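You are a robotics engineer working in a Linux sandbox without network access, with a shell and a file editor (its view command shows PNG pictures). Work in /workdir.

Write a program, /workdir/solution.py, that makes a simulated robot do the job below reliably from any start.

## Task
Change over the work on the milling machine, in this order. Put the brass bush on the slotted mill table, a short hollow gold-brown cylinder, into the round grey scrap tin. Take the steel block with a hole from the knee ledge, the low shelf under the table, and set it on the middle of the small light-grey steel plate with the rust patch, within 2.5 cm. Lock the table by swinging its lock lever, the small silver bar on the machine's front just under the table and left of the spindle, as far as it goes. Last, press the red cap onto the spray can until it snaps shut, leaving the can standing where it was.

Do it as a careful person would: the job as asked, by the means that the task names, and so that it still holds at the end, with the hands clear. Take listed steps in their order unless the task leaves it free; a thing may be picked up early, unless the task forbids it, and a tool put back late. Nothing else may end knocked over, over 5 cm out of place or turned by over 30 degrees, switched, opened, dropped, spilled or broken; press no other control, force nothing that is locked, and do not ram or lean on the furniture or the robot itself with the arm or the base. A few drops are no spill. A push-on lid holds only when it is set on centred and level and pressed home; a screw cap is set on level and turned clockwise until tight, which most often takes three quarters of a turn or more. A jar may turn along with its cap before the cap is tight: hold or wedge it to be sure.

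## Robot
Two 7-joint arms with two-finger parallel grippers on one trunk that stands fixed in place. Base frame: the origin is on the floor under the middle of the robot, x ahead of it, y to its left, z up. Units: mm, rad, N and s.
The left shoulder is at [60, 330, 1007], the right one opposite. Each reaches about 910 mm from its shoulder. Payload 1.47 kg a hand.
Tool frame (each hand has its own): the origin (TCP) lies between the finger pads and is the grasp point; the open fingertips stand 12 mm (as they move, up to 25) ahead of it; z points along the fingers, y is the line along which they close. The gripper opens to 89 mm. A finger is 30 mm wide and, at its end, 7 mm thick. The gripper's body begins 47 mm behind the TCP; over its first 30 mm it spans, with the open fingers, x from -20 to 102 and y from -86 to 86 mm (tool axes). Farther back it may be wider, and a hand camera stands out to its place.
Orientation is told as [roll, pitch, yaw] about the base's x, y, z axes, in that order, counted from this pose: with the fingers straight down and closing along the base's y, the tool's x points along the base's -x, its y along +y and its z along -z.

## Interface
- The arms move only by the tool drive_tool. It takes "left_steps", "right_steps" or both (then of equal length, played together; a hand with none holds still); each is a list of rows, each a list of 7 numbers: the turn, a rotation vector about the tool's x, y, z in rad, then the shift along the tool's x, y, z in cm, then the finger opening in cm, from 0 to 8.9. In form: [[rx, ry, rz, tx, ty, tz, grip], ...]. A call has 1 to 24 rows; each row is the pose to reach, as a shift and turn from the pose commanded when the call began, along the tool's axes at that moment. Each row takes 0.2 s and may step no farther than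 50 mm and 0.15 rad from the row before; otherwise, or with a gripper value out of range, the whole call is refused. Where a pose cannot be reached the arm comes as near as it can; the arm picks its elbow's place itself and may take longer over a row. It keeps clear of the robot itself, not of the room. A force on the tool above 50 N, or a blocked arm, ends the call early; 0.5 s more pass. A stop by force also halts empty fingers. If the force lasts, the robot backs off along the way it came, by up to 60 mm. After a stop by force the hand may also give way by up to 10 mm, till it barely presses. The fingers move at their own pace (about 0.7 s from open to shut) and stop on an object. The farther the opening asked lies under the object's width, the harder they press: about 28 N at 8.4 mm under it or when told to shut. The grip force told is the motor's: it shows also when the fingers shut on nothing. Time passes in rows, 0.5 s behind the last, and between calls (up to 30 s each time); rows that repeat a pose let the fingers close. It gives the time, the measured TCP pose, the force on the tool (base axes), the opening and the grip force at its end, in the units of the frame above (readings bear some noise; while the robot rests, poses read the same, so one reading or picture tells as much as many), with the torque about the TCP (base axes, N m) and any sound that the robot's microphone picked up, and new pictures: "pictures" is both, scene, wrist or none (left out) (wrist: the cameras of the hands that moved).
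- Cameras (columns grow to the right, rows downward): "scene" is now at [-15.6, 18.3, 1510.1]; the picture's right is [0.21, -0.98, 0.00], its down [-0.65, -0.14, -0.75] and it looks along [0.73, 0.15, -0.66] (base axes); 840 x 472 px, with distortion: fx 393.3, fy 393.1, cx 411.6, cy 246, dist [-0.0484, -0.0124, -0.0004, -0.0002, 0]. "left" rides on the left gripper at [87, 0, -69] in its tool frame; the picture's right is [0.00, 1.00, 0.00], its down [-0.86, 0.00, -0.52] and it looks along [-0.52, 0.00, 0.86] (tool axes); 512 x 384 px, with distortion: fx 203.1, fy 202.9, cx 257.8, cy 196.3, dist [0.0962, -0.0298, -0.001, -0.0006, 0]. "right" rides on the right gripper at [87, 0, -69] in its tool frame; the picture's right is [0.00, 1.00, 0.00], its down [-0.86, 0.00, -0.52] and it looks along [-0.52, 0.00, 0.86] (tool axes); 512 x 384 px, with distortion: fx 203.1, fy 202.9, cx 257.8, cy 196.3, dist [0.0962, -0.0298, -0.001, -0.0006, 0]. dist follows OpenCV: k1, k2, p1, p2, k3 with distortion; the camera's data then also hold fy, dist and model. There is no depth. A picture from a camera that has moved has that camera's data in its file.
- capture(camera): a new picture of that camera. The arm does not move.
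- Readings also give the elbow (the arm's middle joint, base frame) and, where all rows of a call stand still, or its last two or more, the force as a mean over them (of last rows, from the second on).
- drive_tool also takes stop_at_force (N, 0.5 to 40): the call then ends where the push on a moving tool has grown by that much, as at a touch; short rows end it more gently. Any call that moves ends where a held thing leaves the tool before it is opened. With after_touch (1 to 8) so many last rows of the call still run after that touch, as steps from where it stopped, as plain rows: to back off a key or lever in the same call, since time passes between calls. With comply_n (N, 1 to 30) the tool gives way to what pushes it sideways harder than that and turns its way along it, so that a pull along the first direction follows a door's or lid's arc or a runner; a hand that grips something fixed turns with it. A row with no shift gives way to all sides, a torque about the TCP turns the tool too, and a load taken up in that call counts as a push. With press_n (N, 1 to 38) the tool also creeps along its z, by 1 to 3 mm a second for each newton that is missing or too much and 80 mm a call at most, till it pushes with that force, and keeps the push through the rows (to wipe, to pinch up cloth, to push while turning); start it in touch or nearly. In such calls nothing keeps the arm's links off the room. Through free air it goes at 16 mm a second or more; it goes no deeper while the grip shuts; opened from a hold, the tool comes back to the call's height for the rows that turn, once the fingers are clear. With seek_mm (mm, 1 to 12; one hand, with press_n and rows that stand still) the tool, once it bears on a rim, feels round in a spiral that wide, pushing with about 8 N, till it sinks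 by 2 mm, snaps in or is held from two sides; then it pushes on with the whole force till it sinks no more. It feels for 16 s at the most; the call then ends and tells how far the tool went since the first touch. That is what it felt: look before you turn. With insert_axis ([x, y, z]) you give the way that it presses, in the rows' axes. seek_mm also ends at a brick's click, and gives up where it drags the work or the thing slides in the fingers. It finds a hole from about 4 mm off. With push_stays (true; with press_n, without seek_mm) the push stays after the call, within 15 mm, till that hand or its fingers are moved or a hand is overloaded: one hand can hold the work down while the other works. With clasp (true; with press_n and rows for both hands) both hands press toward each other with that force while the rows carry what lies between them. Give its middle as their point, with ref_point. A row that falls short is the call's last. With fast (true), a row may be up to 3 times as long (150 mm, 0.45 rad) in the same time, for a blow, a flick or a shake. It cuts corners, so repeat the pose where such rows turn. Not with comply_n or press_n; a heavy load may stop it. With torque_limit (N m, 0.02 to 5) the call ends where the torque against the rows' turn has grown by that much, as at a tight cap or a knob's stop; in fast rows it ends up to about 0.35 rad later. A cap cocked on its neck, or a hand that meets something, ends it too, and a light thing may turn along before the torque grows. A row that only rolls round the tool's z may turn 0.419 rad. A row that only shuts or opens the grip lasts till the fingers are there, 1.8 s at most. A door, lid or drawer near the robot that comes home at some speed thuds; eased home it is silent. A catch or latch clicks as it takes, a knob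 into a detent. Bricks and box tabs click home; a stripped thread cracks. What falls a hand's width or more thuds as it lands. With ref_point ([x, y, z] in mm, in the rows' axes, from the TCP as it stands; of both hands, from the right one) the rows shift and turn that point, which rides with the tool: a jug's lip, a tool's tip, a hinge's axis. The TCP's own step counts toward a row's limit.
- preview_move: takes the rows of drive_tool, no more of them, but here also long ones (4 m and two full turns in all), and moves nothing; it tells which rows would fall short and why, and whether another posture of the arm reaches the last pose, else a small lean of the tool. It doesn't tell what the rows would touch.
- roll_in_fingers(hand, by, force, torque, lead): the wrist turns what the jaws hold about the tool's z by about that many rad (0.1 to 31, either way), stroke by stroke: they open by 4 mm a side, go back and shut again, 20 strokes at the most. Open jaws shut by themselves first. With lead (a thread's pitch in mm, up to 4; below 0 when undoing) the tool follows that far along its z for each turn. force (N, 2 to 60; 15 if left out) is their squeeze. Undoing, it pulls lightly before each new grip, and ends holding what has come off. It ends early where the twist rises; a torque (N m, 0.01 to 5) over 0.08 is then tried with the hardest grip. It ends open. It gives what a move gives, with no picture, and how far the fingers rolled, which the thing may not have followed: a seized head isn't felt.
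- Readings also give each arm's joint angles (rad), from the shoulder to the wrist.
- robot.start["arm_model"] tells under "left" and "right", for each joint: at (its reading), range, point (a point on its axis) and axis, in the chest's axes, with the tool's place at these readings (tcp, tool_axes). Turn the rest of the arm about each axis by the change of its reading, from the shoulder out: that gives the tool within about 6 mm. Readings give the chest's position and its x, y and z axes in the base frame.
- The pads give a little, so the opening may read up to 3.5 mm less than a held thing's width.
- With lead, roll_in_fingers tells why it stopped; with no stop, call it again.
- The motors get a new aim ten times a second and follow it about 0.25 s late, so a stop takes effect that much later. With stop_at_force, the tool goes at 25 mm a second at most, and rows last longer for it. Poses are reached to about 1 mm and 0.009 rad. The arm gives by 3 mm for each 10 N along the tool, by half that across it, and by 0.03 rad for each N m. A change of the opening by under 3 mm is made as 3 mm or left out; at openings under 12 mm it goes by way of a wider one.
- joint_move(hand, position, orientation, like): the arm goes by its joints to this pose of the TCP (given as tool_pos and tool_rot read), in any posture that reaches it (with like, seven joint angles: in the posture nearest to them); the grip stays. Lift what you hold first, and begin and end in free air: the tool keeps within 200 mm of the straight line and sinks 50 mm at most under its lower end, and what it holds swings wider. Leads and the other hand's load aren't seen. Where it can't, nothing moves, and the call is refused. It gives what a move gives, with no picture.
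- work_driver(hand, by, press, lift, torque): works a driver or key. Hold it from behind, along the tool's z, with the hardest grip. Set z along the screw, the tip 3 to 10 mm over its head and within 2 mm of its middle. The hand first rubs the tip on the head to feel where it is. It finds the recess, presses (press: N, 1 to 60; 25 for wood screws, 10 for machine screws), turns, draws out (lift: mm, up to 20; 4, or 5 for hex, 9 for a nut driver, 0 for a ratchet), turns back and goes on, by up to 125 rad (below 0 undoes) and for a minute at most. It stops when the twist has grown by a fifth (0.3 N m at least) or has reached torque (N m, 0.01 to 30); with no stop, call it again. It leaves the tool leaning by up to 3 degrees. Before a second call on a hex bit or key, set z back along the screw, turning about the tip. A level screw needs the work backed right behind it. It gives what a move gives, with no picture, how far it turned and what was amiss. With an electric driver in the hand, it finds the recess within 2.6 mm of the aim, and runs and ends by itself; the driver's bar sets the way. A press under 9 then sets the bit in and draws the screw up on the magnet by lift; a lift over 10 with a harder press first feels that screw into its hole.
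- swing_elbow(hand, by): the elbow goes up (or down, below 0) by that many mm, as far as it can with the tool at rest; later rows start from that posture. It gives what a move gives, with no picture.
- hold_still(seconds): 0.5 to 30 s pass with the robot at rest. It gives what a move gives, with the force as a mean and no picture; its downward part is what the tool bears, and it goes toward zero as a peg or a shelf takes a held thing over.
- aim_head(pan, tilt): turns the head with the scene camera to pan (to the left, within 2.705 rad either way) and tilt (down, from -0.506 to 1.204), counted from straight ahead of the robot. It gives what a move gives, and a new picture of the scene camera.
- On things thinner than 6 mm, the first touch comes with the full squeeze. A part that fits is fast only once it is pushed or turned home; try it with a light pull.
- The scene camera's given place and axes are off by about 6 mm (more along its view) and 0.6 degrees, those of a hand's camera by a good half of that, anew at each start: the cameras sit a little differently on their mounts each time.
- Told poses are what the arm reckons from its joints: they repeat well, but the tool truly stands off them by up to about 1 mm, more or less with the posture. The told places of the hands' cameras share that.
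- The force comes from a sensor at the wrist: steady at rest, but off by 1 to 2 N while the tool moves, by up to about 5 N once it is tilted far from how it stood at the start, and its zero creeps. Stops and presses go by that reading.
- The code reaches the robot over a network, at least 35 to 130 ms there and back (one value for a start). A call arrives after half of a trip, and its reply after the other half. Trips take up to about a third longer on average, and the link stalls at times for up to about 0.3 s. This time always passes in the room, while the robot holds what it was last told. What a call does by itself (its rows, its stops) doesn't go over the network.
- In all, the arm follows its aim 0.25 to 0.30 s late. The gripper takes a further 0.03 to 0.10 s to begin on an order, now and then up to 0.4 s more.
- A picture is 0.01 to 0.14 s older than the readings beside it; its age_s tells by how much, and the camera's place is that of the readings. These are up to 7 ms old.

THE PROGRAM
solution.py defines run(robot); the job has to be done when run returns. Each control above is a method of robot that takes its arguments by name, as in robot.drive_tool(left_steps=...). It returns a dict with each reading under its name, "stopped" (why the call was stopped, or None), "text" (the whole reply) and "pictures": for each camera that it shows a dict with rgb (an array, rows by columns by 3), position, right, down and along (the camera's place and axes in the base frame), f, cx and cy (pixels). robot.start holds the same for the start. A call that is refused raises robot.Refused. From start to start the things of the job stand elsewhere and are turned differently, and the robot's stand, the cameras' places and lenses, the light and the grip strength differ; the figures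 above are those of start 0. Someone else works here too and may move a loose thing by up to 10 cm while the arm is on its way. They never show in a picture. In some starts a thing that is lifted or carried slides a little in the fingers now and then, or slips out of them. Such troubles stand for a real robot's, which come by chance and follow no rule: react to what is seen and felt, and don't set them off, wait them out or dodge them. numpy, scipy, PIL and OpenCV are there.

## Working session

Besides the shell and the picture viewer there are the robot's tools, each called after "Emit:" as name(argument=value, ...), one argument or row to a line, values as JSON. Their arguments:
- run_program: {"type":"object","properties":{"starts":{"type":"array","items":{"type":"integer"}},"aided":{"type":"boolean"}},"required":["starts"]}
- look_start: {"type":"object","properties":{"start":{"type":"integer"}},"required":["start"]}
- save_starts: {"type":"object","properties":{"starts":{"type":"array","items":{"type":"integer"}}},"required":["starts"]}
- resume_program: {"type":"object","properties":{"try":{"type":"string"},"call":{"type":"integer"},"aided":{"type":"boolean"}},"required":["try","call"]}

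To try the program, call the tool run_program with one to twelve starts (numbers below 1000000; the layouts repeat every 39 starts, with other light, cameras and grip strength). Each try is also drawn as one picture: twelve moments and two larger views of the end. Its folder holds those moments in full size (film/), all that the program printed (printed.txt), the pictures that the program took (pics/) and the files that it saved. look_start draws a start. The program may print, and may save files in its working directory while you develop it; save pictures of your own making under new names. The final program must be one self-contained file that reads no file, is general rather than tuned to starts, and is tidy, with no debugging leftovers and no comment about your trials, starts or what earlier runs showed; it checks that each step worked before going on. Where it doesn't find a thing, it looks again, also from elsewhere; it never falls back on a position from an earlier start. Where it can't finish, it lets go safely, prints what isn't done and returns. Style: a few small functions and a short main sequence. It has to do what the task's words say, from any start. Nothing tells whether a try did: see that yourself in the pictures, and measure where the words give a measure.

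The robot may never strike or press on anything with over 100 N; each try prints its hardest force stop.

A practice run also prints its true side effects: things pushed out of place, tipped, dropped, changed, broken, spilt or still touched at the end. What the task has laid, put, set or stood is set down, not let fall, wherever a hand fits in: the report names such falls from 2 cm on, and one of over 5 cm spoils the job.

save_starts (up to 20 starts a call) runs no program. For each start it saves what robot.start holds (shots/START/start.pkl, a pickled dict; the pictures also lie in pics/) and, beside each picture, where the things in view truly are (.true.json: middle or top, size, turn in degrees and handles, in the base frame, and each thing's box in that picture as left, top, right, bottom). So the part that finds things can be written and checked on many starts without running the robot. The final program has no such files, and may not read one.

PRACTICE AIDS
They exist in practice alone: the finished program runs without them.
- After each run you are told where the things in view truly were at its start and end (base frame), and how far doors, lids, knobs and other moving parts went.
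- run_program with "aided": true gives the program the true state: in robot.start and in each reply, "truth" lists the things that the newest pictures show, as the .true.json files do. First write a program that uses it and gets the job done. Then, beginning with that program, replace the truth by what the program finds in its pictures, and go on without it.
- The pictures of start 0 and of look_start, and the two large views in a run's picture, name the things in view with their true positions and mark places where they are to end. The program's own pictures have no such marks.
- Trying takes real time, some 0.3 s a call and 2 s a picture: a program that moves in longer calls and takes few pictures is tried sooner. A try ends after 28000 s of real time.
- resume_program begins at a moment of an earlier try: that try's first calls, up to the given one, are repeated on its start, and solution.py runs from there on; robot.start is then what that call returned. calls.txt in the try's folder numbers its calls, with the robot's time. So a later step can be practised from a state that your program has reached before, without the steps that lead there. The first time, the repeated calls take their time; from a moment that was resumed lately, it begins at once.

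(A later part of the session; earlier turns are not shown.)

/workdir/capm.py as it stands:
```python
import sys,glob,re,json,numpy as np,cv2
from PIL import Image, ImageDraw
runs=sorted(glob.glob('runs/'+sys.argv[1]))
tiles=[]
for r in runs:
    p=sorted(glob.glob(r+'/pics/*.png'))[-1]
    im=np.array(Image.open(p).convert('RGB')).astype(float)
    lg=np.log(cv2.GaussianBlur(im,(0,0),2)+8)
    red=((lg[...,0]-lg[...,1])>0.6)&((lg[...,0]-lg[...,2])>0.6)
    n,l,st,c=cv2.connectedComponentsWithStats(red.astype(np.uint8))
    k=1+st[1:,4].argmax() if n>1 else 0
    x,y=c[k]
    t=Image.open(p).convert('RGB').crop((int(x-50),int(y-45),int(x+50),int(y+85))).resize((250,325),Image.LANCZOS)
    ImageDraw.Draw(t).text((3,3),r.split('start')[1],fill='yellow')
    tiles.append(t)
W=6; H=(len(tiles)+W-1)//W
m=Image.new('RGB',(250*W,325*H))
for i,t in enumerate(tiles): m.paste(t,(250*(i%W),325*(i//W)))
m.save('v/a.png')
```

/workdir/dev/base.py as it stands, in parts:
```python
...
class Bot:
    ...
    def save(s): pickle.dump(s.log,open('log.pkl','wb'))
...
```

Emit:
run_program(
  starts=[478,479,480,481,482,483,484,485,486,487,488,489],
)

```text
start 478: the program ran to its end; ended at 243 s after 146 calls; force stops 0; side effects: none; picture: runs/062_start478/film.png
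truly, at the start (base frame, mm): blind bush middle [602.0, 206.0, 978.0], turned -90.0 degrees; scrap tin middle [587.0, 401.0, 970.0], turned -173.0 degrees; half-chamfered steel block middle [492.0, 165.0, 746.0], turned -76.0 degrees; steel plate middle [602.0, 206.0, 948.0], turned -90.0 degrees; table lock lever middle [570.0, 165.0, 815.0], turned to 0.0 degrees (shut 0.0, open 70.0); penetrating oil can middle [713.0, -165.0, 1021.0], turned 113.0 degrees; mains switch middle [558.0, -25.0, 1422.0], turned to 90.0 degrees (shut 0.0, open 90.0); speed dial middle [558.0, -25.0, 1475.0], turned to 0.0 degrees (shut -50.0, open 50.0); lid middle [605.0, -130.0, 963.0], turned -90.0 degrees; quill lock lever middle [693.0, -98.0, 1332.0], turned to 0.0 degrees (shut 0.0, open 80.0); spindle middle [725.0, 30.0, 1168.0], turned to 0.0 degrees (shut 0.0, open 360.0); stop button middle [561.0, -55.0, 1540.0], slid to -0.0 (shut 0.0, open 5.0); quill middle [725.0, 30.0, 1292.0], slid to -0.0 (shut 0.0, open 60.0); start button middle [561.0, 5.0, 1540.0], slid to -0.0 (shut 0.0, open 5.0)
truly, at the end (base frame, mm): blind bush middle [589.0, 403.0, 974.0], turned -69.0 degrees; scrap tin middle [587.0, 402.0, 970.0], turned -173.0 degrees; half-chamfered steel block middle [601.0, 206.0, 974.0], turned -102.0 degrees; steel plate middle [602.0, 206.0, 948.0], turned -90.0 degrees; table lock lever middle [570.0, 172.0, 806.0], turned to 70.0 degrees (shut 0.0, open 70.0); penetrating oil can middle [713.0, -165.0, 1021.0], turned 113.0 degrees; raw steel block middle [373.0, -840.0, 922.0], turned -89.0 degrees; green tray middle [50.0, -920.0, 914.0], turned -89.0 degrees; red tray middle [330.0, -920.0, 914.0], turned -91.0 degrees
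truly, parts that move: table lock lever turns from 0 (shut) to 70 (open) degrees: 0 at the start, 0 to 70 on the way, 70 at the end; mains switch turns from 0 (shut) to 90 (open) degrees: 90 at the start, 90 to 90 on the way, 90 at the end; speed dial turns from -50 (shut) to 50 (open) degrees: 0 at the start, 0 to 0 on the way, 0 at the end; quill lock lever turns from 0 (shut) to 80 (open) degrees: 0 at the start, 0 to 0 on the way, 0 at the end; spindle turns from 0 (shut) to 360 (open) degrees: 0 at the start, 0 to 0 on the way, 0 at the end; stop button slides from 0 (shut) to 5 (open) mm: -0 at the start, -0 to -0 on the way, -0 at the end; quill slides from 0 (shut) to 60 (open) mm: -0 at the start, -0 to -0 on the way, -0 at the end; start button slides from 0 (shut) to 5 (open) mm: -0 at the start, -0 to -0 on the way, -0 at the end
All done.

start 479: the program ran to its end; ended at 175 s after 72 calls; force stops 0; side effects: block knee tipped; block knee was dropped, not set down; half-chamfered steel block was let fall 10 cm into its place; picture: runs/062_start479/film.png
truly, at the start (base frame, mm): blind bush middle [665.0, 303.0, 978.0], turned -90.0 degrees; scrap tin middle [645.0, 451.0, 970.0], turned -90.0 degrees; half-chamfered steel block middle [492.0, 215.0, 746.0], turned -76.0 degrees; steel plate middle [665.0, 303.0, 948.0], turned -90.0 degrees; table lock lever middle [570.0, 215.0, 815.0], turned to 0.0 degrees (shut 0.0, open 70.0); penetrating oil can middle [777.0, -120.0, 1021.0], turned -150.0 degrees; lid middle [605.0, -80.0, 963.0], turned -90.0 degrees; quill lock lever middle [693.0, -48.0, 1332.0], turned to 0.0 degrees (shut 0.0, open 80.0); spindle middle [725.0, 80.0, 1168.0], turned to 0.0 degrees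 (shut 0.0, open 360.0); quill middle [725.0, 80.0, 1292.0], slid to -0.0 (shut 0.0, open 60.0)
truly, at the end (base frame, mm): blind bush middle [645.0, 452.0, 974.0], turned -76.0 degrees; scrap tin middle [643.0, 451.0, 970.0], turned -90.0 degrees; half-chamfered steel block middle [555.0, 189.0, 751.0], turned -96.0 degrees; steel plate middle [665.0, 303.0, 948.0], turned -90.0 degrees; table lock lever middle [570.0, 215.0, 815.0], turned to 0.0 degrees (shut 0.0, open 70.0); penetrating oil can middle [777.0, -120.0, 1021.0], turned -150.0 degrees; mill table middle [699.0, 104.0, 911.0], slid to 0.0 (shut -60.0, open 60.0); spindle middle [725.0, 80.0, 1168.0], turned to 0.0 degrees (shut 0.0, open 360.0); lid middle [605.0, -80.0, 963.0], turned -90.0 degrees; green tray middle [50.0, -870.0, 914.0], turned -89.0 degrees; red tray middle [330.0, -870.0, 914.0], turned -91.0 degrees; quill middle [725.0, 80.0, 1292.0], slid to -0.0 (shut 0.0, open 60.0); saddle middle [715.0, 75.0, 806.0], slid to 0.0 (shut -20.0, open 40.0); orange air gun trigger middle [517.0, 16.0, 738.0], turned to -0.0 degrees (shut 0.0, open 14.0); air blow gun middle [502.0, 49.0, 739.0], turned -94.0 degrees; plug gauge middle [-126.0, -799.0, 908.0], turned -75.0 degrees
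truly, parts that move: table lock lever turns from 0 (shut) to 70 (open) degrees: 0 at the start, 0 to 0 on the way, 0 at the end; quill lock lever turns from 0 (shut) to 80 (open) degrees: 0 at the start, 0 to 0 on the way, 0 at the end; spindle turns from 0 (shut) to 360 (open) degrees: 0 at the start, 0 to 0 on the way, 0 at the end; quill slides from 0 (shut) to 60 (open) mm: -0 at the start, -0 to -0 on the way, -0 at the end; saddle lock lever turns from 0 (shut) to 70 (open) degrees: 0 at the start, 0 to 0 on the way, 0 at the end; mill table slides from -60 (shut) to 60 (open) mm: 0 at the start, 0 to 0 on the way, 0 at the end; right table handwheel turns from 0 (shut) to 360 (open) degrees: 0 at the start, 0 to 0 on the way, 0 at the end; left table handwheel turns from 0 (shut) to 360 (open) degrees: 0 at the start, 0 to 0 on the way, 0 at the end
set_block: the left hand did not get through (stopped in row 8 (left hand): the held thing left the tool; the commanded pose is now the measured one)
set_block: no free way on from here
set_block: did not find the block and the plate
set_block: did not find the block and the plate
set_block: did not find the block and the plate
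park: no free way to park the left arm
park: no free way to park the left arm
park: no free way to park the left arm
park: no free way to park the left arm
park: no free way to park the left arm
Not done: block onto the plate; lock the table; cap onto the can

start 480: the program ran to its end; ended at 247 s after 140 calls; force stops 0; side effects: none; picture: runs/062_start480/film.png
truly, at the start (base frame, mm): blind bush middle [665.0, 254.0, 978.0], turned -90.0 degrees; scrap tin middle [645.0, 403.0, 970.0], turned -90.0 degrees; half-chamfered steel block middle [532.0, 170.0, 747.0], turned 63.0 degrees; steel plate middle [665.0, 254.0, 948.0], turned -90.0 degrees; table lock lever middle [570.0, 165.0, 815.0], turned to 0.0 degrees (shut 0.0, open 70.0); penetrating oil can middle [708.0, -255.0, 1021.0], turned 174.0 degrees; mains switch middle [558.0, -25.0, 1422.0], turned to 90.0 degrees (shut 0.0, open 90.0); lid middle [605.0, -130.0, 963.0], turned -90.0 degrees; quill lock lever middle [693.0, -98.0, 1332.0], turned to 0.0 degrees (shut 0.0, open 80.0); spindle middle [725.0, 30.0, 1168.0], turned to 0.0 degrees (shut 0.0, open 360.0); quill middle [725.0, 30.0, 1292.0], slid to -0.0 (shut 0.0, open 60.0)
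truly, at the end (base frame, mm): blind bush middle [644.0, 404.0, 974.0], turned -76.0 degrees; scrap tin middle [644.0, 403.0, 970.0], turned -90.0 degrees; half-chamfered steel block middle [667.0, 255.0, 974.0], turned 83.0 degrees; steel plate middle [665.0, 254.0, 948.0], turned -90.0 degrees; table lock lever middle [570.0, 172.0, 806.0], turned to 70.0 degrees (shut 0.0, open 70.0); penetrating oil can middle [707.0, -255.0, 1021.0], turned 174.0 degrees; green tray middle [50.0, -920.0, 914.0], turned -89.0 degrees; red tray middle [330.0, -920.0, 914.0], turned -91.0 degrees
truly, parts that move: table lock lever turns from 0 (shut) to 70 (open) degrees: 0 at the start, 0 to 70 on the way, 70 at the end; mains switch turns from 0 (shut) to 90 (open) degrees: 90 at the start, 90 to 90 on the way, 90 at the end; quill lock lever turns from 0 (shut) to 80 (open) degrees: 0 at the start, 0 to 0 on the way, 0 at the end; spindle turns from 0 (shut) to 360 (open) degrees: 0 at the start, 0 to 0 on the way, 0 at the end; quill slides from 0 (shut) to 60 (open) mm: -0 at the start, -0 to -0 on the way, -0 at the end; saddle lock lever turns from 0 (shut) to 70 (open) degrees: 0 at the start, 0 to 0 on the way, 0 at the end; mill table slides from -60 (shut) to 60 (open) mm: 0 at the start, 0 to 0 on the way, 0 at the end; right table handwheel turns from 0 (shut) to 360 (open) degrees: 0 at the start, 0 to 0 on the way, 0 at the end
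All done.

start 481: the program ran to its end; ended at 254 s after 140 calls; force stops 0; side effects: none; picture: runs/062_start481/film.png
truly, at the start (base frame, mm): blind bush middle [665.0, 242.0, 978.0], turned -90.0 degrees; scrap tin middle [643.0, 384.0, 970.0], turned 29.0 degrees; half-chamfered steel block middle [492.0, 165.0, 746.0], turned -76.0 degrees; steel plate middle [665.0, 242.0, 948.0], turned -90.0 degrees; table lock lever middle [570.0, 165.0, 815.0], turned to 0.0 degrees (shut 0.0, open 70.0); penetrating oil can middle [694.0, -276.0, 1021.0], turned -155.0 degrees; mains switch middle [558.0, -25.0, 1422.0], turned to 90.0 degrees (shut 0.0, open 90.0); quill middle [725.0, 30.0, 1292.0], slid to -0.0 (shut 0.0, open 60.0); lid middle [605.0, -130.0, 963.0], turned -90.0 degrees; spindle middle [725.0, 30.0, 1168.0], turned to 0.0 degrees (shut 0.0, open 360.0)
truly, at the end (base frame, mm): blind bush middle [641.0, 386.0, 974.0], turned -76.0 degrees; scrap tin middle [642.0, 385.0, 970.0], turned 29.0 degrees; half-chamfered steel block middle [665.0, 242.0, 974.0], turned -99.0 degrees; steel plate middle [665.0, 242.0, 948.0], turned -90.0 degrees; table lock lever middle [570.0, 172.0, 806.0], turned to 70.0 degrees (shut 0.0, open 70.0); penetrating oil can middle [693.0, -278.0, 1021.0], turned -155.0 degrees; raw steel block middle [373.0, -840.0, 922.0], turned -89.0 degrees; green tray middle [50.0, -920.0, 914.0], turned -89.0 degrees; red tray middle [330.0, -920.0, 914.0], turned -91.0 degrees
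truly, parts that move: table lock lever turns from 0 (shut) to 70 (open) degrees: 0 at the start, 0 to 70 on the way, 70 at the end; mains switch turns from 0 (shut) to 90 (open) degrees: 90 at the start, 90 to 90 on the way, 90 at the end; quill slides from 0 (shut) to 60 (open) mm: -0 at the start, -0 to -0 on the way, -0 at the end; spindle turns from 0 (shut) to 360 (open) degrees: 0 at the start, 0 to 0 on the way, 0 at the end; saddle lock lever turns from 0 (shut) to 70 (open) degrees: 0 at the start, 0 to 0 on the way, 0 at the end; mill table slides from -60 (shut) to 60 (open) mm: 0 at the start, 0 to 0 on the way, 0 at the end; right table handwheel turns from 0 (shut) to 360 (open) degrees: 0 at the start, 0 to 0 on the way, 0 at the end; left table handwheel turns from 0 (shut) to 360 (open) degrees: 0 at the start, 0 to 0 on the way, 0 at the end
All done.

start 482: the program ran to its end; ended at 299 s after 167 calls; force stops 0; side effects: none; picture: runs/062_start482/film.png
truly, at the start (base frame, mm): blind bush middle [665.0, 233.0, 978.0], turned -90.0 degrees; scrap tin middle [708.0, 398.0, 970.0], turned 102.0 degrees; half-chamfered steel block middle [542.0, 173.0, 747.0], turned 33.0 degrees; steel plate middle [665.0, 233.0, 948.0], turned -90.0 degrees; table lock lever middle [570.0, 165.0, 815.0], turned to 0.0 degrees (shut 0.0, open 70.0); penetrating oil can middle [633.0, -223.0, 1021.0], turned 125.0 degrees; mains switch middle [558.0, -25.0, 1422.0], turned to 90.0 degrees (shut 0.0, open 90.0); quill lock lever middle [693.0, -98.0, 1332.0], turned to 0.0 degrees (shut 0.0, open 80.0); lid middle [605.0, -130.0, 963.0], turned -90.0 degrees; quill middle [725.0, 30.0, 1292.0], slid to -0.0 (shut 0.0, open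 60.0); spindle middle [725.0, 30.0, 1168.0], turned to 0.0 degrees (shut 0.0, open 360.0)
truly, at the end (base frame, mm): blind bush middle [707.0, 402.0, 974.0], turned -76.0 degrees; scrap tin middle [706.0, 400.0, 970.0], turned 102.0 degrees; half-chamfered steel block middle [664.0, 234.0, 974.0], turned 14.0 degrees; steel plate middle [665.0, 233.0, 948.0], turned -90.0 degrees; table lock lever middle [570.0, 172.0, 806.0], turned to 70.0 degrees (shut 0.0, open 70.0); penetrating oil can middle [632.0, -223.0, 1021.0], turned 125.0 degrees; green tray middle [50.0, -920.0, 914.0], turned -89.0 degrees
truly, parts that move: table lock lever turns from 0 (shut) to 70 (open) degrees: 0 at the start, 0 to 70 on the way, 70 at the end; mains switch turns from 0 (shut) to 90 (open) degrees: 90 at the start, 90 to 90 on the way, 90 at the end; quill lock lever turns from 0 (shut) to 80 (open) degrees: 0 at the start, 0 to 0 on the way, 0 at the end; quill slides from 0 (shut) to 60 (open) mm: -0 at the start, -0 to -0 on the way, -0 at the end; spindle turns from 0 (shut) to 360 (open) degrees: 0 at the start, 0 to 0 on the way, 0 at the end; saddle lock lever turns from 0 (shut) to 70 (open) degrees: 0 at the start, 0 to 0 on the way, 0 at the end; mill table slides from -60 (shut) to 60 (open) mm: 0 at the start, 0 to 0 on the way, 0 at the end; right table handwheel turns from 0 (shut) to 360 (open) degrees: 0 at the start, 0 to 0 on the way, 0 at the end
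All done.

start 483: the program ran to its end; ended at 276 s after 159 calls; force stops 0; side effects: none; picture: runs/062_start483/film.png
truly, at the start (base frame, mm): blind bush middle [665.0, 230.0, 978.0], turned -90.0 degrees; scrap tin middle [682.0, 366.0, 970.0], turned -140.0 degrees; half-chamfered steel block middle [524.0, 175.0, 746.0], turned -75.0 degrees; steel plate middle [665.0, 230.0, 948.0], turned -90.0 degrees; table lock lever middle [570.0, 165.0, 815.0], turned to 0.0 degrees (shut 0.0, open 70.0); penetrating oil can middle [643.0, -238.0, 1021.0], turned 81.0 degrees; quill middle [725.0, 30.0, 1292.0], slid to -0.0 (shut 0.0, open 60.0); spindle middle [725.0, 30.0, 1168.0], turned to 0.0 degrees (shut 0.0, open 360.0); lid middle [605.0, -130.0, 963.0], turned -90.0 degrees
truly, at the end (base frame, mm): blind bush middle [681.0, 367.0, 974.0], turned -75.0 degrees; scrap tin middle [681.0, 366.0, 970.0], turned -140.0 degrees; half-chamfered steel block middle [665.0, 230.0, 974.0], turned -47.0 degrees; steel plate middle [665.0, 230.0, 948.0], turned -90.0 degrees; table lock lever middle [570.0, 172.0, 806.0], turned to 70.0 degrees (shut 0.0, open 70.0); penetrating oil can middle [643.0, -238.0, 1021.0], turned 80.0 degrees; green tray middle [50.0, -920.0, 914.0], turned -89.0 degrees
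truly, parts that move: table lock lever turns from 0 (shut) to 70 (open) degrees: 0 at the start, 0 to 70 on the way, 70 at the end; quill slides from 0 (shut) to 60 (open) mm: -0 at the start, -0 to -0 on the way, -0 at the end; spindle turns from 0 (shut) to 360 (open) degrees: 0 at the start, 0 to 0 on the way, 0 at the end; saddle lock lever turns from 0 (shut) to 70 (open) degrees: 0 at the start, 0 to 0 on the way, 0 at the end; mill table slides from -60 (shut) to 60 (open) mm: 0 at the start, 0 to 0 on the way, 0 at the end; right table handwheel turns from 0 (shut) to 360 (open) degrees: 0 at the start, 0 to 0 on the way, 0 at the end; left table handwheel turns from 0 (shut) to 360 (open) degrees: 0 at the start, 0 to 0 on the way, 0 at the end; saddle slides from -20 (shut) to 40 (open) mm: 0 at the start, 0 to 0 on the way, 0 at the end
All done.

start 484: the program ran to its end; ended at 366 s after 200 calls; force stops 0; side effects: none; picture: runs/062_start484/film.png
truly, at the start (base frame, mm): blind bush middle [665.0, 227.0, 978.0], turned -90.0 degrees; scrap tin middle [713.0, 375.0, 970.0], turned 97.0 degrees; half-chamfered steel block middle [520.0, 172.0, 746.0], turned 81.0 degrees; steel plate middle [665.0, 227.0, 948.0], turned -90.0 degrees; table lock lever middle [570.0, 165.0, 815.0], turned to 0.0 degrees (shut 0.0, open 70.0); penetrating oil can middle [621.0, -224.0, 1021.0], turned 177.0 degrees; mains switch middle [558.0, -25.0, 1422.0], turned to 90.0 degrees (shut 0.0, open 90.0); speed dial middle [558.0, -25.0, 1475.0], turned to 0.0 degrees (shut -50.0, open 50.0); stop button middle [561.0, -55.0, 1540.0], slid to -0.0 (shut 0.0, open 5.0); start button middle [561.0, 5.0, 1540.0], slid to -0.0 (shut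 0.0, open 5.0); lid middle [605.0, -130.0, 963.0], turned -90.0 degrees; quill middle [725.0, 30.0, 1292.0], slid to -0.0 (shut 0.0, open 60.0); spindle middle [725.0, 30.0, 1168.0], turned to 0.0 degrees (shut 0.0, open 360.0)
truly, at the end (base frame, mm): blind bush middle [709.0, 379.0, 974.0], turned -76.0 degrees; scrap tin middle [710.0, 378.0, 970.0], turned 96.0 degrees; half-chamfered steel block middle [673.0, 229.0, 974.0], turned 14.0 degrees; steel plate middle [665.0, 227.0, 948.0], turned -90.0 degrees; table lock lever middle [570.0, 172.0, 806.0], turned to 70.0 degrees (shut 0.0, open 70.0); penetrating oil can middle [620.0, -224.0, 1021.0], turned 177.0 degrees; raw steel block middle [285.0, -840.0, 922.0], turned -98.0 degrees; raw steel block middle [373.0, -840.0, 922.0], turned -89.0 degrees; raw steel block middle [285.0, -920.0, 922.0], turned -95.0 degrees; green tray middle [50.0, -920.0, 914.0], turned -89.0 degrees; red tray middle [330.0, -920.0, 914.0], turned -91.0 degrees; raw steel block middle [373.0, -920.0, 922.0], turned -86.0 degrees; raw steel block middle [285.0, -1000.0, 922.0], turned -92.0 degrees; raw steel block middle [373.0, -1000.0, 922.0], turned -83.0 degrees
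truly, parts that move: table lock lever turns from 0 (shut) to 70 (open) degrees: 0 at the start, 0 to 70 on the way, 70 at the end; mains switch turns from 0 (shut) to 90 (open) degrees: 90 at the start, 90 to 90 on the way, 90 at the end; speed dial turns from -50 (shut) to 50 (open) degrees: 0 at the start, 0 to 0 on the way, 0 at the end; stop button slides from 0 (shut) to 5 (open) mm: -0 at the start, -0 to -0 on the way, -0 at the end; start button slides from 0 (shut) to 5 (open) mm: -0 at the start, -0 to -0 on the way, -0 at the end; quill slides from 0 (shut) to 60 (open) mm: -0 at the start, -0 to -0 on the way, -0 at the end; spindle turns from 0 (shut) to 360 (open) degrees: 0 at the start, 0 to 0 on the way, 0 at the end; saddle lock lever turns from 0 (shut) to 70 (open) degrees: 0 at the start, 0 to 0 on the way, 0 at the end
set_block: the fingers shut to 0 mm, not on the block
All done.

start 485: the program ran to its end; ended at 270 s after 156 calls; force stops 0; side effects: none; picture: runs/062_start485/film.png
truly, at the start (base frame, mm): blind bush middle [615.0, 287.0, 978.0], turned -90.0 degrees; scrap tin middle [637.0, 401.0, 970.0], turned 179.0 degrees; half-chamfered steel block middle [442.0, 215.0, 746.0], turned -76.0 degrees; steel plate middle [615.0, 287.0, 948.0], turned -90.0 degrees; table lock lever middle [520.0, 215.0, 815.0], turned to 0.0 degrees (shut 0.0, open 70.0); penetrating oil can middle [633.0, -194.0, 1021.0], turned -162.0 degrees; quill lock lever middle [643.0, -48.0, 1332.0], turned to 0.0 degrees (shut 0.0, open 80.0); lid middle [555.0, -80.0, 963.0], turned -90.0 degrees; spindle middle [675.0, 80.0, 1168.0], turned to 0.0 degrees (shut 0.0, open 360.0); quill middle [675.0, 80.0, 1292.0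], slid to -0.0 (shut 0.0, open 60.0); flat file middle [681.0, -326.0, 947.0], turned -94.0 degrees; saddle lock lever middle [513.0, -122.0, 805.0], turned to 0.0 degrees (shut 0.0, open 70.0)
truly, at the end (base frame, mm): blind bush middle [638.0, 397.0, 974.0], turned -78.0 degrees; scrap tin middle [637.0, 399.0, 970.0], turned 179.0 degrees; half-chamfered steel block middle [614.0, 286.0, 974.0], turned -42.0 degrees; steel plate middle [615.0, 287.0, 948.0], turned -90.0 degrees; table lock lever middle [520.0, 222.0, 806.0], turned to 70.0 degrees (shut 0.0, open 70.0); penetrating oil can middle [632.0, -194.0, 1021.0], turned -163.0 degrees; raw steel block middle [235.0, -790.0, 922.0], turned -98.0 degrees; red tray middle [280.0, -870.0, 914.0], turned -91.0 degrees; green tray middle [0.0, -870.0, 914.0], turned -89.0 degrees; plug gauge middle [-176.0, -799.0, 908.0], turned -75.0 degrees
truly, parts that move: table lock lever turns from 0 (shut) to 70 (open) degrees: 0 at the start, 0 to 70 on the way, 70 at the end; quill lock lever turns from 0 (shut) to 80 (open) degrees: 0 at the start, 0 to 0 on the way, 0 at the end; spindle turns from 0 (shut) to 360 (open) degrees: 0 at the start, 0 to 0 on the way, 0 at the end; quill slides from 0 (shut) to 60 (open) mm: -0 at the start, -0 to -0 on the way, -0 at the end; saddle lock lever turns from 0 (shut) to 70 (open) degrees: 0 at the start, 0 to 0 on the way, 0 at the end; left table handwheel turns from 0 (shut) to 360 (open) degrees: 0 at the start, 0 to 0 on the way, 0 at the end; mill table slides from -60 (shut) to 60 (open) mm: 0 at the start, 0 to 0 on the way, 0 at the end; right table handwheel turns from 0 (shut) to 360 (open) degrees: 0 at the start, 0 to 0 on the way, 0 at the end
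All done.

start 486: the program ran to its end; ended at 247 s after 119 calls; force stops 0; side effects: block knee tipped; block knee on the floor; block knee was dropped, not set down; picture: runs/062_start486/film.png
truly, at the start (base frame, mm): blind bush middle [615.0, 274.0, 978.0], turned -90.0 degrees; scrap tin middle [660.0, 433.0, 970.0], turned 174.0 degrees; half-chamfered steel block middle [455.0, 225.0, 746.0], turned -115.0 degrees; steel plate middle [615.0, 274.0, 948.0], turned -90.0 degrees; table lock lever middle [520.0, 215.0, 815.0], turned to 0.0 degrees (shut 0.0, open 70.0); penetrating oil can middle [536.0, -174.0, 1021.0], turned -162.0 degrees; lid middle [555.0, -80.0, 963.0], turned -90.0 degrees; quill middle [675.0, 80.0, 1292.0], slid to -0.0 (shut 0.0, open 60.0); spindle middle [675.0, 80.0, 1168.0], turned to 0.0 degrees (shut 0.0, open 360.0)
truly, at the end (base frame, mm): blind bush middle [662.0, 436.0, 974.0], turned -74.0 degrees; scrap tin middle [660.0, 434.0, 970.0], turned 174.0 degrees; half-chamfered steel block middle [-236.0, 379.0, 21.0], turned 138.0 degrees; steel plate middle [615.0, 274.0, 948.0], turned -90.0 degrees; table lock lever middle [520.0, 215.0, 815.0], turned to 0.0 degrees (shut 0.0, open 70.0); penetrating oil can middle [536.0, -174.0, 1021.0], turned -162.0 degrees; raw steel block middle [235.0, -790.0, 922.0], turned -98.0 degrees; red tray middle [280.0, -870.0, 914.0], turned -91.0 degrees; green tray middle [0.0, -870.0, 914.0], turned -89.0 degrees
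truly, parts that move: table lock lever turns from 0 (shut) to 70 (open) degrees: 0 at the start, 0 to 0 on the way, 0 at the end; quill slides from 0 (shut) to 60 (open) mm: -0 at the start, -0 to -0 on the way, -0 at the end; spindle turns from 0 (shut) to 360 (open) degrees: 0 at the start, 0 to 0 on the way, 0 at the end; left table handwheel turns from 0 (shut) to 360 (open) degrees: 0 at the start, 0 to 0 on the way, 0 at the end; saddle lock lever turns from 0 (shut) to 70 (open) degrees: 0 at the start, 0 to 0 on the way, 0 at the end; mill table slides from -60 (shut) to 60 (open) mm: 0 at the start, 0 to 0 on the way, 0 at the end; right table handwheel turns from 0 (shut) to 360 (open) degrees: 0 at the start, 0 to 0 on the way, 0 at the end; saddle slides from -20 (shut) to 40 (open) mm: 0 at the start, 0 to 0 on the way, 0 at the end
set_block: the right hand did not get through (stopped in row 9 (right hand): the held thing left the tool; the commanded pose is now the measured one)
set_block: did not find the block
set_block: neither hand has a free way there
set_block: did not find the block
set_block: neither hand has a free way there
Not done: block onto the plate; lock the table; cap onto the can

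start 487: the program ran to its end; ended at 256 s after 146 calls; force stops 0; side effects: none; picture: runs/062_start487/film.png
truly, at the start (base frame, mm): blind bush middle [615.0, 305.0, 978.0], turned -90.0 degrees; scrap tin middle [595.0, 453.0, 970.0], turned -90.0 degrees; half-chamfered steel block middle [486.0, 224.0, 747.0], turned -123.0 degrees; steel plate middle [615.0, 305.0, 948.0], turned -90.0 degrees; table lock lever middle [520.0, 215.0, 815.0], turned to 0.0 degrees (shut 0.0, open 70.0); penetrating oil can middle [637.0, -260.0, 1021.0], turned 0.0 degrees; mains switch middle [508.0, 25.0, 1422.0], turned to 90.0 degrees (shut 0.0, open 90.0); quill lock lever middle [643.0, -48.0, 1332.0], turned to 0.0 degrees (shut 0.0, open 80.0); lid middle [555.0, -80.0, 963.0], turned -90.0 degrees; spindle middle [675.0, 80.0, 1168.0], turned to 0.0 degrees (shut 0.0, open 360.0); quill middle [675.0, 80.0, 1292.0], slid to -0.0 (shut 0.0, open 60.0); saddle lock lever middle [513.0, -122.0, 805.0], turned to 0.0 degrees (shut 0.0, open 70.0); mill table middle [649.0, 104.0, 911.0], slid to 0.0 (shut -60.0, open 60.0); flat file middle [681.0, -326.0, 947.0], turned -94.0 degrees
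truly, at the end (base frame, mm): blind bush middle [595.0, 454.0, 974.0], turned -74.0 degrees; scrap tin middle [594.0, 454.0, 970.0], turned -90.0 degrees; half-chamfered steel block middle [614.0, 304.0, 974.0], turned -154.0 degrees; steel plate middle [615.0, 305.0, 948.0], turned -90.0 degrees; table lock lever middle [520.0, 222.0, 806.0], turned to 70.0 degrees (shut 0.0, open 70.0); penetrating oil can middle [637.0, -260.0, 1021.0], turned 0.0 degrees; raw steel block middle [235.0, -790.0, 922.0], turned -98.0 degrees; red tray middle [280.0, -870.0, 914.0], turned -91.0 degrees; green tray middle [0.0, -870.0, 914.0], turned -89.0 degrees; plug gauge middle [-176.0, -799.0, 908.0], turned -75.0 degrees
truly, parts that move: table lock lever turns from 0 (shut) to 70 (open) degrees: 0 at the start, 0 to 70 on the way, 70 at the end; mains switch turns from 0 (shut) to 90 (open) degrees: 90 at the start, 90 to 90 on the way, 90 at the end; quill lock lever turns from 0 (shut) to 80 (open) degrees: 0 at the start, 0 to 0 on the way, 0 at the end; spindle turns from 0 (shut) to 360 (open) degrees: 0 at the start, 0 to 0 on the way, 0 at the end; quill slides from 0 (shut) to 60 (open) mm: -0 at the start, -0 to -0 on the way, -0 at the end; saddle lock lever turns from 0 (shut) to 70 (open) degrees: 0 at the start, 0 to 0 on the way, 0 at the end; mill table slides from -60 (shut) to 60 (open) mm: 0 at the start, 0 to 0 on the way, 0 at the end; left table handwheel turns from 0 (shut) to 360 (open) degrees: 0 at the start, 0 to 0 on the way, 0 at the end
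All done.

start 488: the program ran to its end; ended at 279 s after 161 calls; force stops 2, the hardest at 56 N; side effects: none; picture: runs/062_start488/film.png
truly, at the start (base frame, mm): blind bush middle [643.0, -298.0, 978.0], turned -135.0 degrees; scrap tin middle [825.0, -264.0, 970.0], turned -48.0 degrees; half-chamfered steel block middle [465.0, -231.0, 746.0], turned -121.0 degrees; steel plate middle [643.0, -298.0, 948.0], turned -135.0 degrees; table lock lever middle [520.0, -286.0, 815.0], turned to 0.0 degrees (shut 0.0, open 70.0); penetrating oil can middle [298.0, -620.0, 1021.0], turned -94.0 degrees; quill middle [534.0, -491.0, 1292.0], slid to -0.0 (shut 0.0, open 60.0); spindle middle [534.0, -491.0, 1168.0], turned to 0.0 degrees (shut 0.0, open 360.0); lid middle [336.0, -520.0, 963.0], turned -135.0 degrees; mill table middle [533.0, -456.0, 911.0], slid to 0.0 (shut -60.0, open 60.0)
truly, at the end (base frame, mm): blind bush middle [825.0, -263.0, 974.0], turned -134.0 degrees; scrap tin middle [823.0, -263.0, 970.0], turned -48.0 degrees; half-chamfered steel block middle [641.0, -299.0, 974.0], turned -87.0 degrees; steel plate middle [643.0, -298.0, 948.0], turned -135.0 degrees; table lock lever middle [525.0, -282.0, 806.0], turned to 70.0 degrees (shut 0.0, open 70.0); penetrating oil can middle [297.0, -620.0, 1021.0], turned -94.0 degrees; flat file middle [252.0, -783.0, 947.0], turned -139.0 degrees; lid middle [297.0, -620.0, 1093.0], turned -100.0 degrees; right table handwheel middle [137.0, -823.0, 858.0], turned to 0.0 degrees (shut 0.0, open 360.0)
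truly, parts that move: table lock lever turns from 0 (shut) to 70 (open) degrees: 0 at the start, 0 to 70 on the way, 70 at the end; quill slides from 0 (shut) to 60 (open) mm: -0 at the start, -0 to -0 on the way, -0 at the end; spindle turns from 0 (shut) to 360 (open) degrees: 0 at the start, 0 to 0 on the way, 0 at the end; mill table slides from -60 (shut) to 60 (open) mm: 0 at the start, 0 to 0 on the way, 0 at the end; saddle lock lever turns from 0 (shut) to 70 (open) degrees: 0 at the start, 0 to 0 on the way, 0 at the end; left table handwheel turns from 0 (shut) to 360 (open) degrees: 0 at the start, 0 to 0 on the way, 0 at the end; saddle slides from -20 (shut) to 40 (open) mm: 0 at the start, 0 to 0 on the way, 0 at the end; orange air gun trigger turns from 0 (shut) to 14 (open) degrees: -0 at the start, -0 to -0 on the way, -0 at the end
All done.

start 489: the program ran to its end; ended at 259 s after 144 calls; force stops 0; side effects: none; picture: runs/062_start489/film.png
truly, at the start (base frame, mm): blind bush middle [665.0, 252.0, 978.0], turned -90.0 degrees; scrap tin middle [645.0, 400.0, 970.0], turned -90.0 degrees; half-chamfered steel block middle [492.0, 165.0, 746.0], turned -76.0 degrees; steel plate middle [665.0, 252.0, 948.0], turned -90.0 degrees; table lock lever middle [570.0, 165.0, 815.0], turned to 0.0 degrees (shut 0.0, open 70.0); penetrating oil can middle [755.0, -186.0, 1021.0], turned -116.0 degrees; mains switch middle [558.0, -25.0, 1422.0], turned to 90.0 degrees (shut 0.0, open 90.0); speed dial middle [558.0, -25.0, 1475.0], turned to 0.0 degrees (shut -50.0, open 50.0); lid middle [605.0, -130.0, 963.0], turned -90.0 degrees; spindle middle [725.0, 30.0, 1168.0], turned to 0.0 degrees (shut 0.0, open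 360.0); quill middle [725.0, 30.0, 1292.0], slid to -0.0 (shut 0.0, open 60.0)
truly, at the end (base frame, mm): blind bush middle [646.0, 404.0, 974.0], turned -75.0 degrees; scrap tin middle [645.0, 402.0, 970.0], turned -90.0 degrees; half-chamfered steel block middle [665.0, 253.0, 974.0], turned -97.0 degrees; steel plate middle [665.0, 252.0, 948.0], turned -90.0 degrees; table lock lever middle [570.0, 172.0, 806.0], turned to 70.0 degrees (shut 0.0, open 70.0); penetrating oil can middle [754.0, -186.0, 1021.0], turned -116.0 degrees; raw steel block middle [373.0, -840.0, 922.0], turned -89.0 degrees; green tray middle [50.0, -920.0, 914.0], turned -89.0 degrees; red tray middle [330.0, -920.0, 914.0], turned -91.0 degrees; raw steel block middle [373.0, -920.0, 922.0], turned -86.0 degrees
truly, parts that move: table lock lever turns from 0 (shut) to 70 (open) degrees: 0 at the start, 0 to 70 on the way, 70 at the end; mains switch turns from 0 (shut) to 90 (open) degrees: 90 at the start, 90 to 90 on the way, 90 at the end; speed dial turns from -50 (shut) to 50 (open) degrees: 0 at the start, 0 to 0 on the way, 0 at the end; spindle turns from 0 (shut) to 360 (open) degrees: 0 at the start, 0 to 0 on the way, 0 at the end; quill slides from 0 (shut) to 60 (open) mm: -0 at the start, -0 to -0 on the way, -0 at the end; saddle lock lever turns from 0 (shut) to 70 (open) degrees: 0 at the start, 0 to 0 on the way, 0 at the end; mill table slides from -60 (shut) to 60 (open) mm: 0 at the start, 0 to 0 on the way, 0 at the end; feed lever turns from 0 (shut) to 66 (open) degrees: -0 at the start, -0 to -0 on the way, -0 at the end
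All done.
```

```bash
cd /workdir && export OMP_NUM_THREADS=1 && python capm.py '06[12]_*' && python -c "
from PIL import Image
m=Image.open('v/a.png'); m.resize((m.width*3//4,m.height*3//4),Image.LANCZOS).save('v/a.png')"; cmp solution.py final_v6.py && cmp solution.py runs/062_start489/solution.py && echo same
```

```text
same
```

View /workdir/v/a.png

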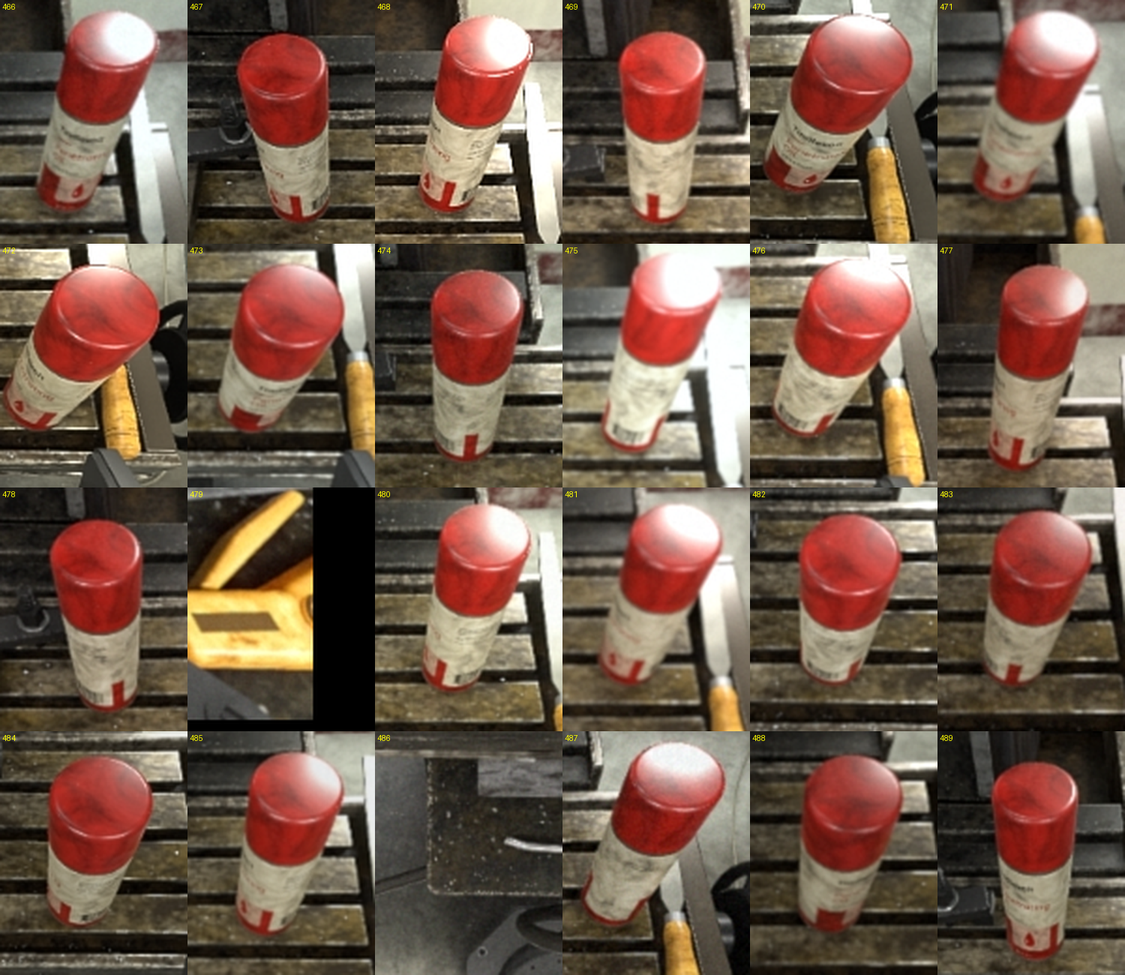

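```bash
cd /workdir && grep -v "drive_tool$\|joint_move$\|capture$" runs/062_start488/calls.txt | cut -c1-220; echo; sed -n 40,72p runs/062_start479/calls.txt | cut -c1-60 | tr '\n' ';'; echo; ls runs/062_start479/pics/*.png | xargs -n1 basename | tr '\n' ' '; grep -v "drive_tool$\|joint_move$\|capture$" runs/062_start486/calls.txt runs/061_start476/calls.txt runs/048_start441/calls.txt | cut -c1-90; python - <<'E'
from PIL import Image, ImageDraw
import glob
ps=sorted(glob.glob('runs/062_start479/pics/*left.png'))[-3:]
m=Image.new('RGB',(512*3,384))
for i,p in enumerate(ps):
    t=Image.open(p).convert('RGB'); ImageDraw.Draw(t).text((3,3),p[-12:],fill='yellow'); m.paste(t,(512*i,0))
m.save('v/a.png')
E
```

```text
40 86.6 s joint_move;41 88.1 s drive_tool;42 88.2 s capture;43 95.5 s joint_move;44 97.0 s drive_tool;45 97.1 s capture;46 100.8 s joint_move;47 102.5 s drive_tool;48 105.8 s drive_tool;49 106.8 s drive_tool;50 106.9 s capture;51 108.8 s drive_tool;52 112.0 s drive_tool;53 113.9 s drive_tool;54 114.8 s drive_tool;55 115.7 s drive_tool;56 117.8 s drive_tool;57 119.9 s drive_tool;58 123.0 s joint_move;59 125.0 s drive_tool;60 125.3 s capture;61 133.6 s joint_move;62 135.1 s drive_tool;63 135.2 s capture;64 141.0 s joint_move;65 142.9 s drive_tool;66 147.2 s drive_tool;67 148.3 s drive_tool;68 148.4 s capture;69 151.2 s drive_tool;70 154.7 s drive_tool;71 164.4 s drive_tool;72 174.5 s drive_tool;
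000_left.png 000_right.png 000_scene.png 001_left.png 002_right.png 011_right.png 019_left.png 026_left.png 034_left.png 037_left.png 038_left.png 049_left.png 053_left.png 057_left.png 064_left.png 076_left.png 080_left.png 086_left.png 
```

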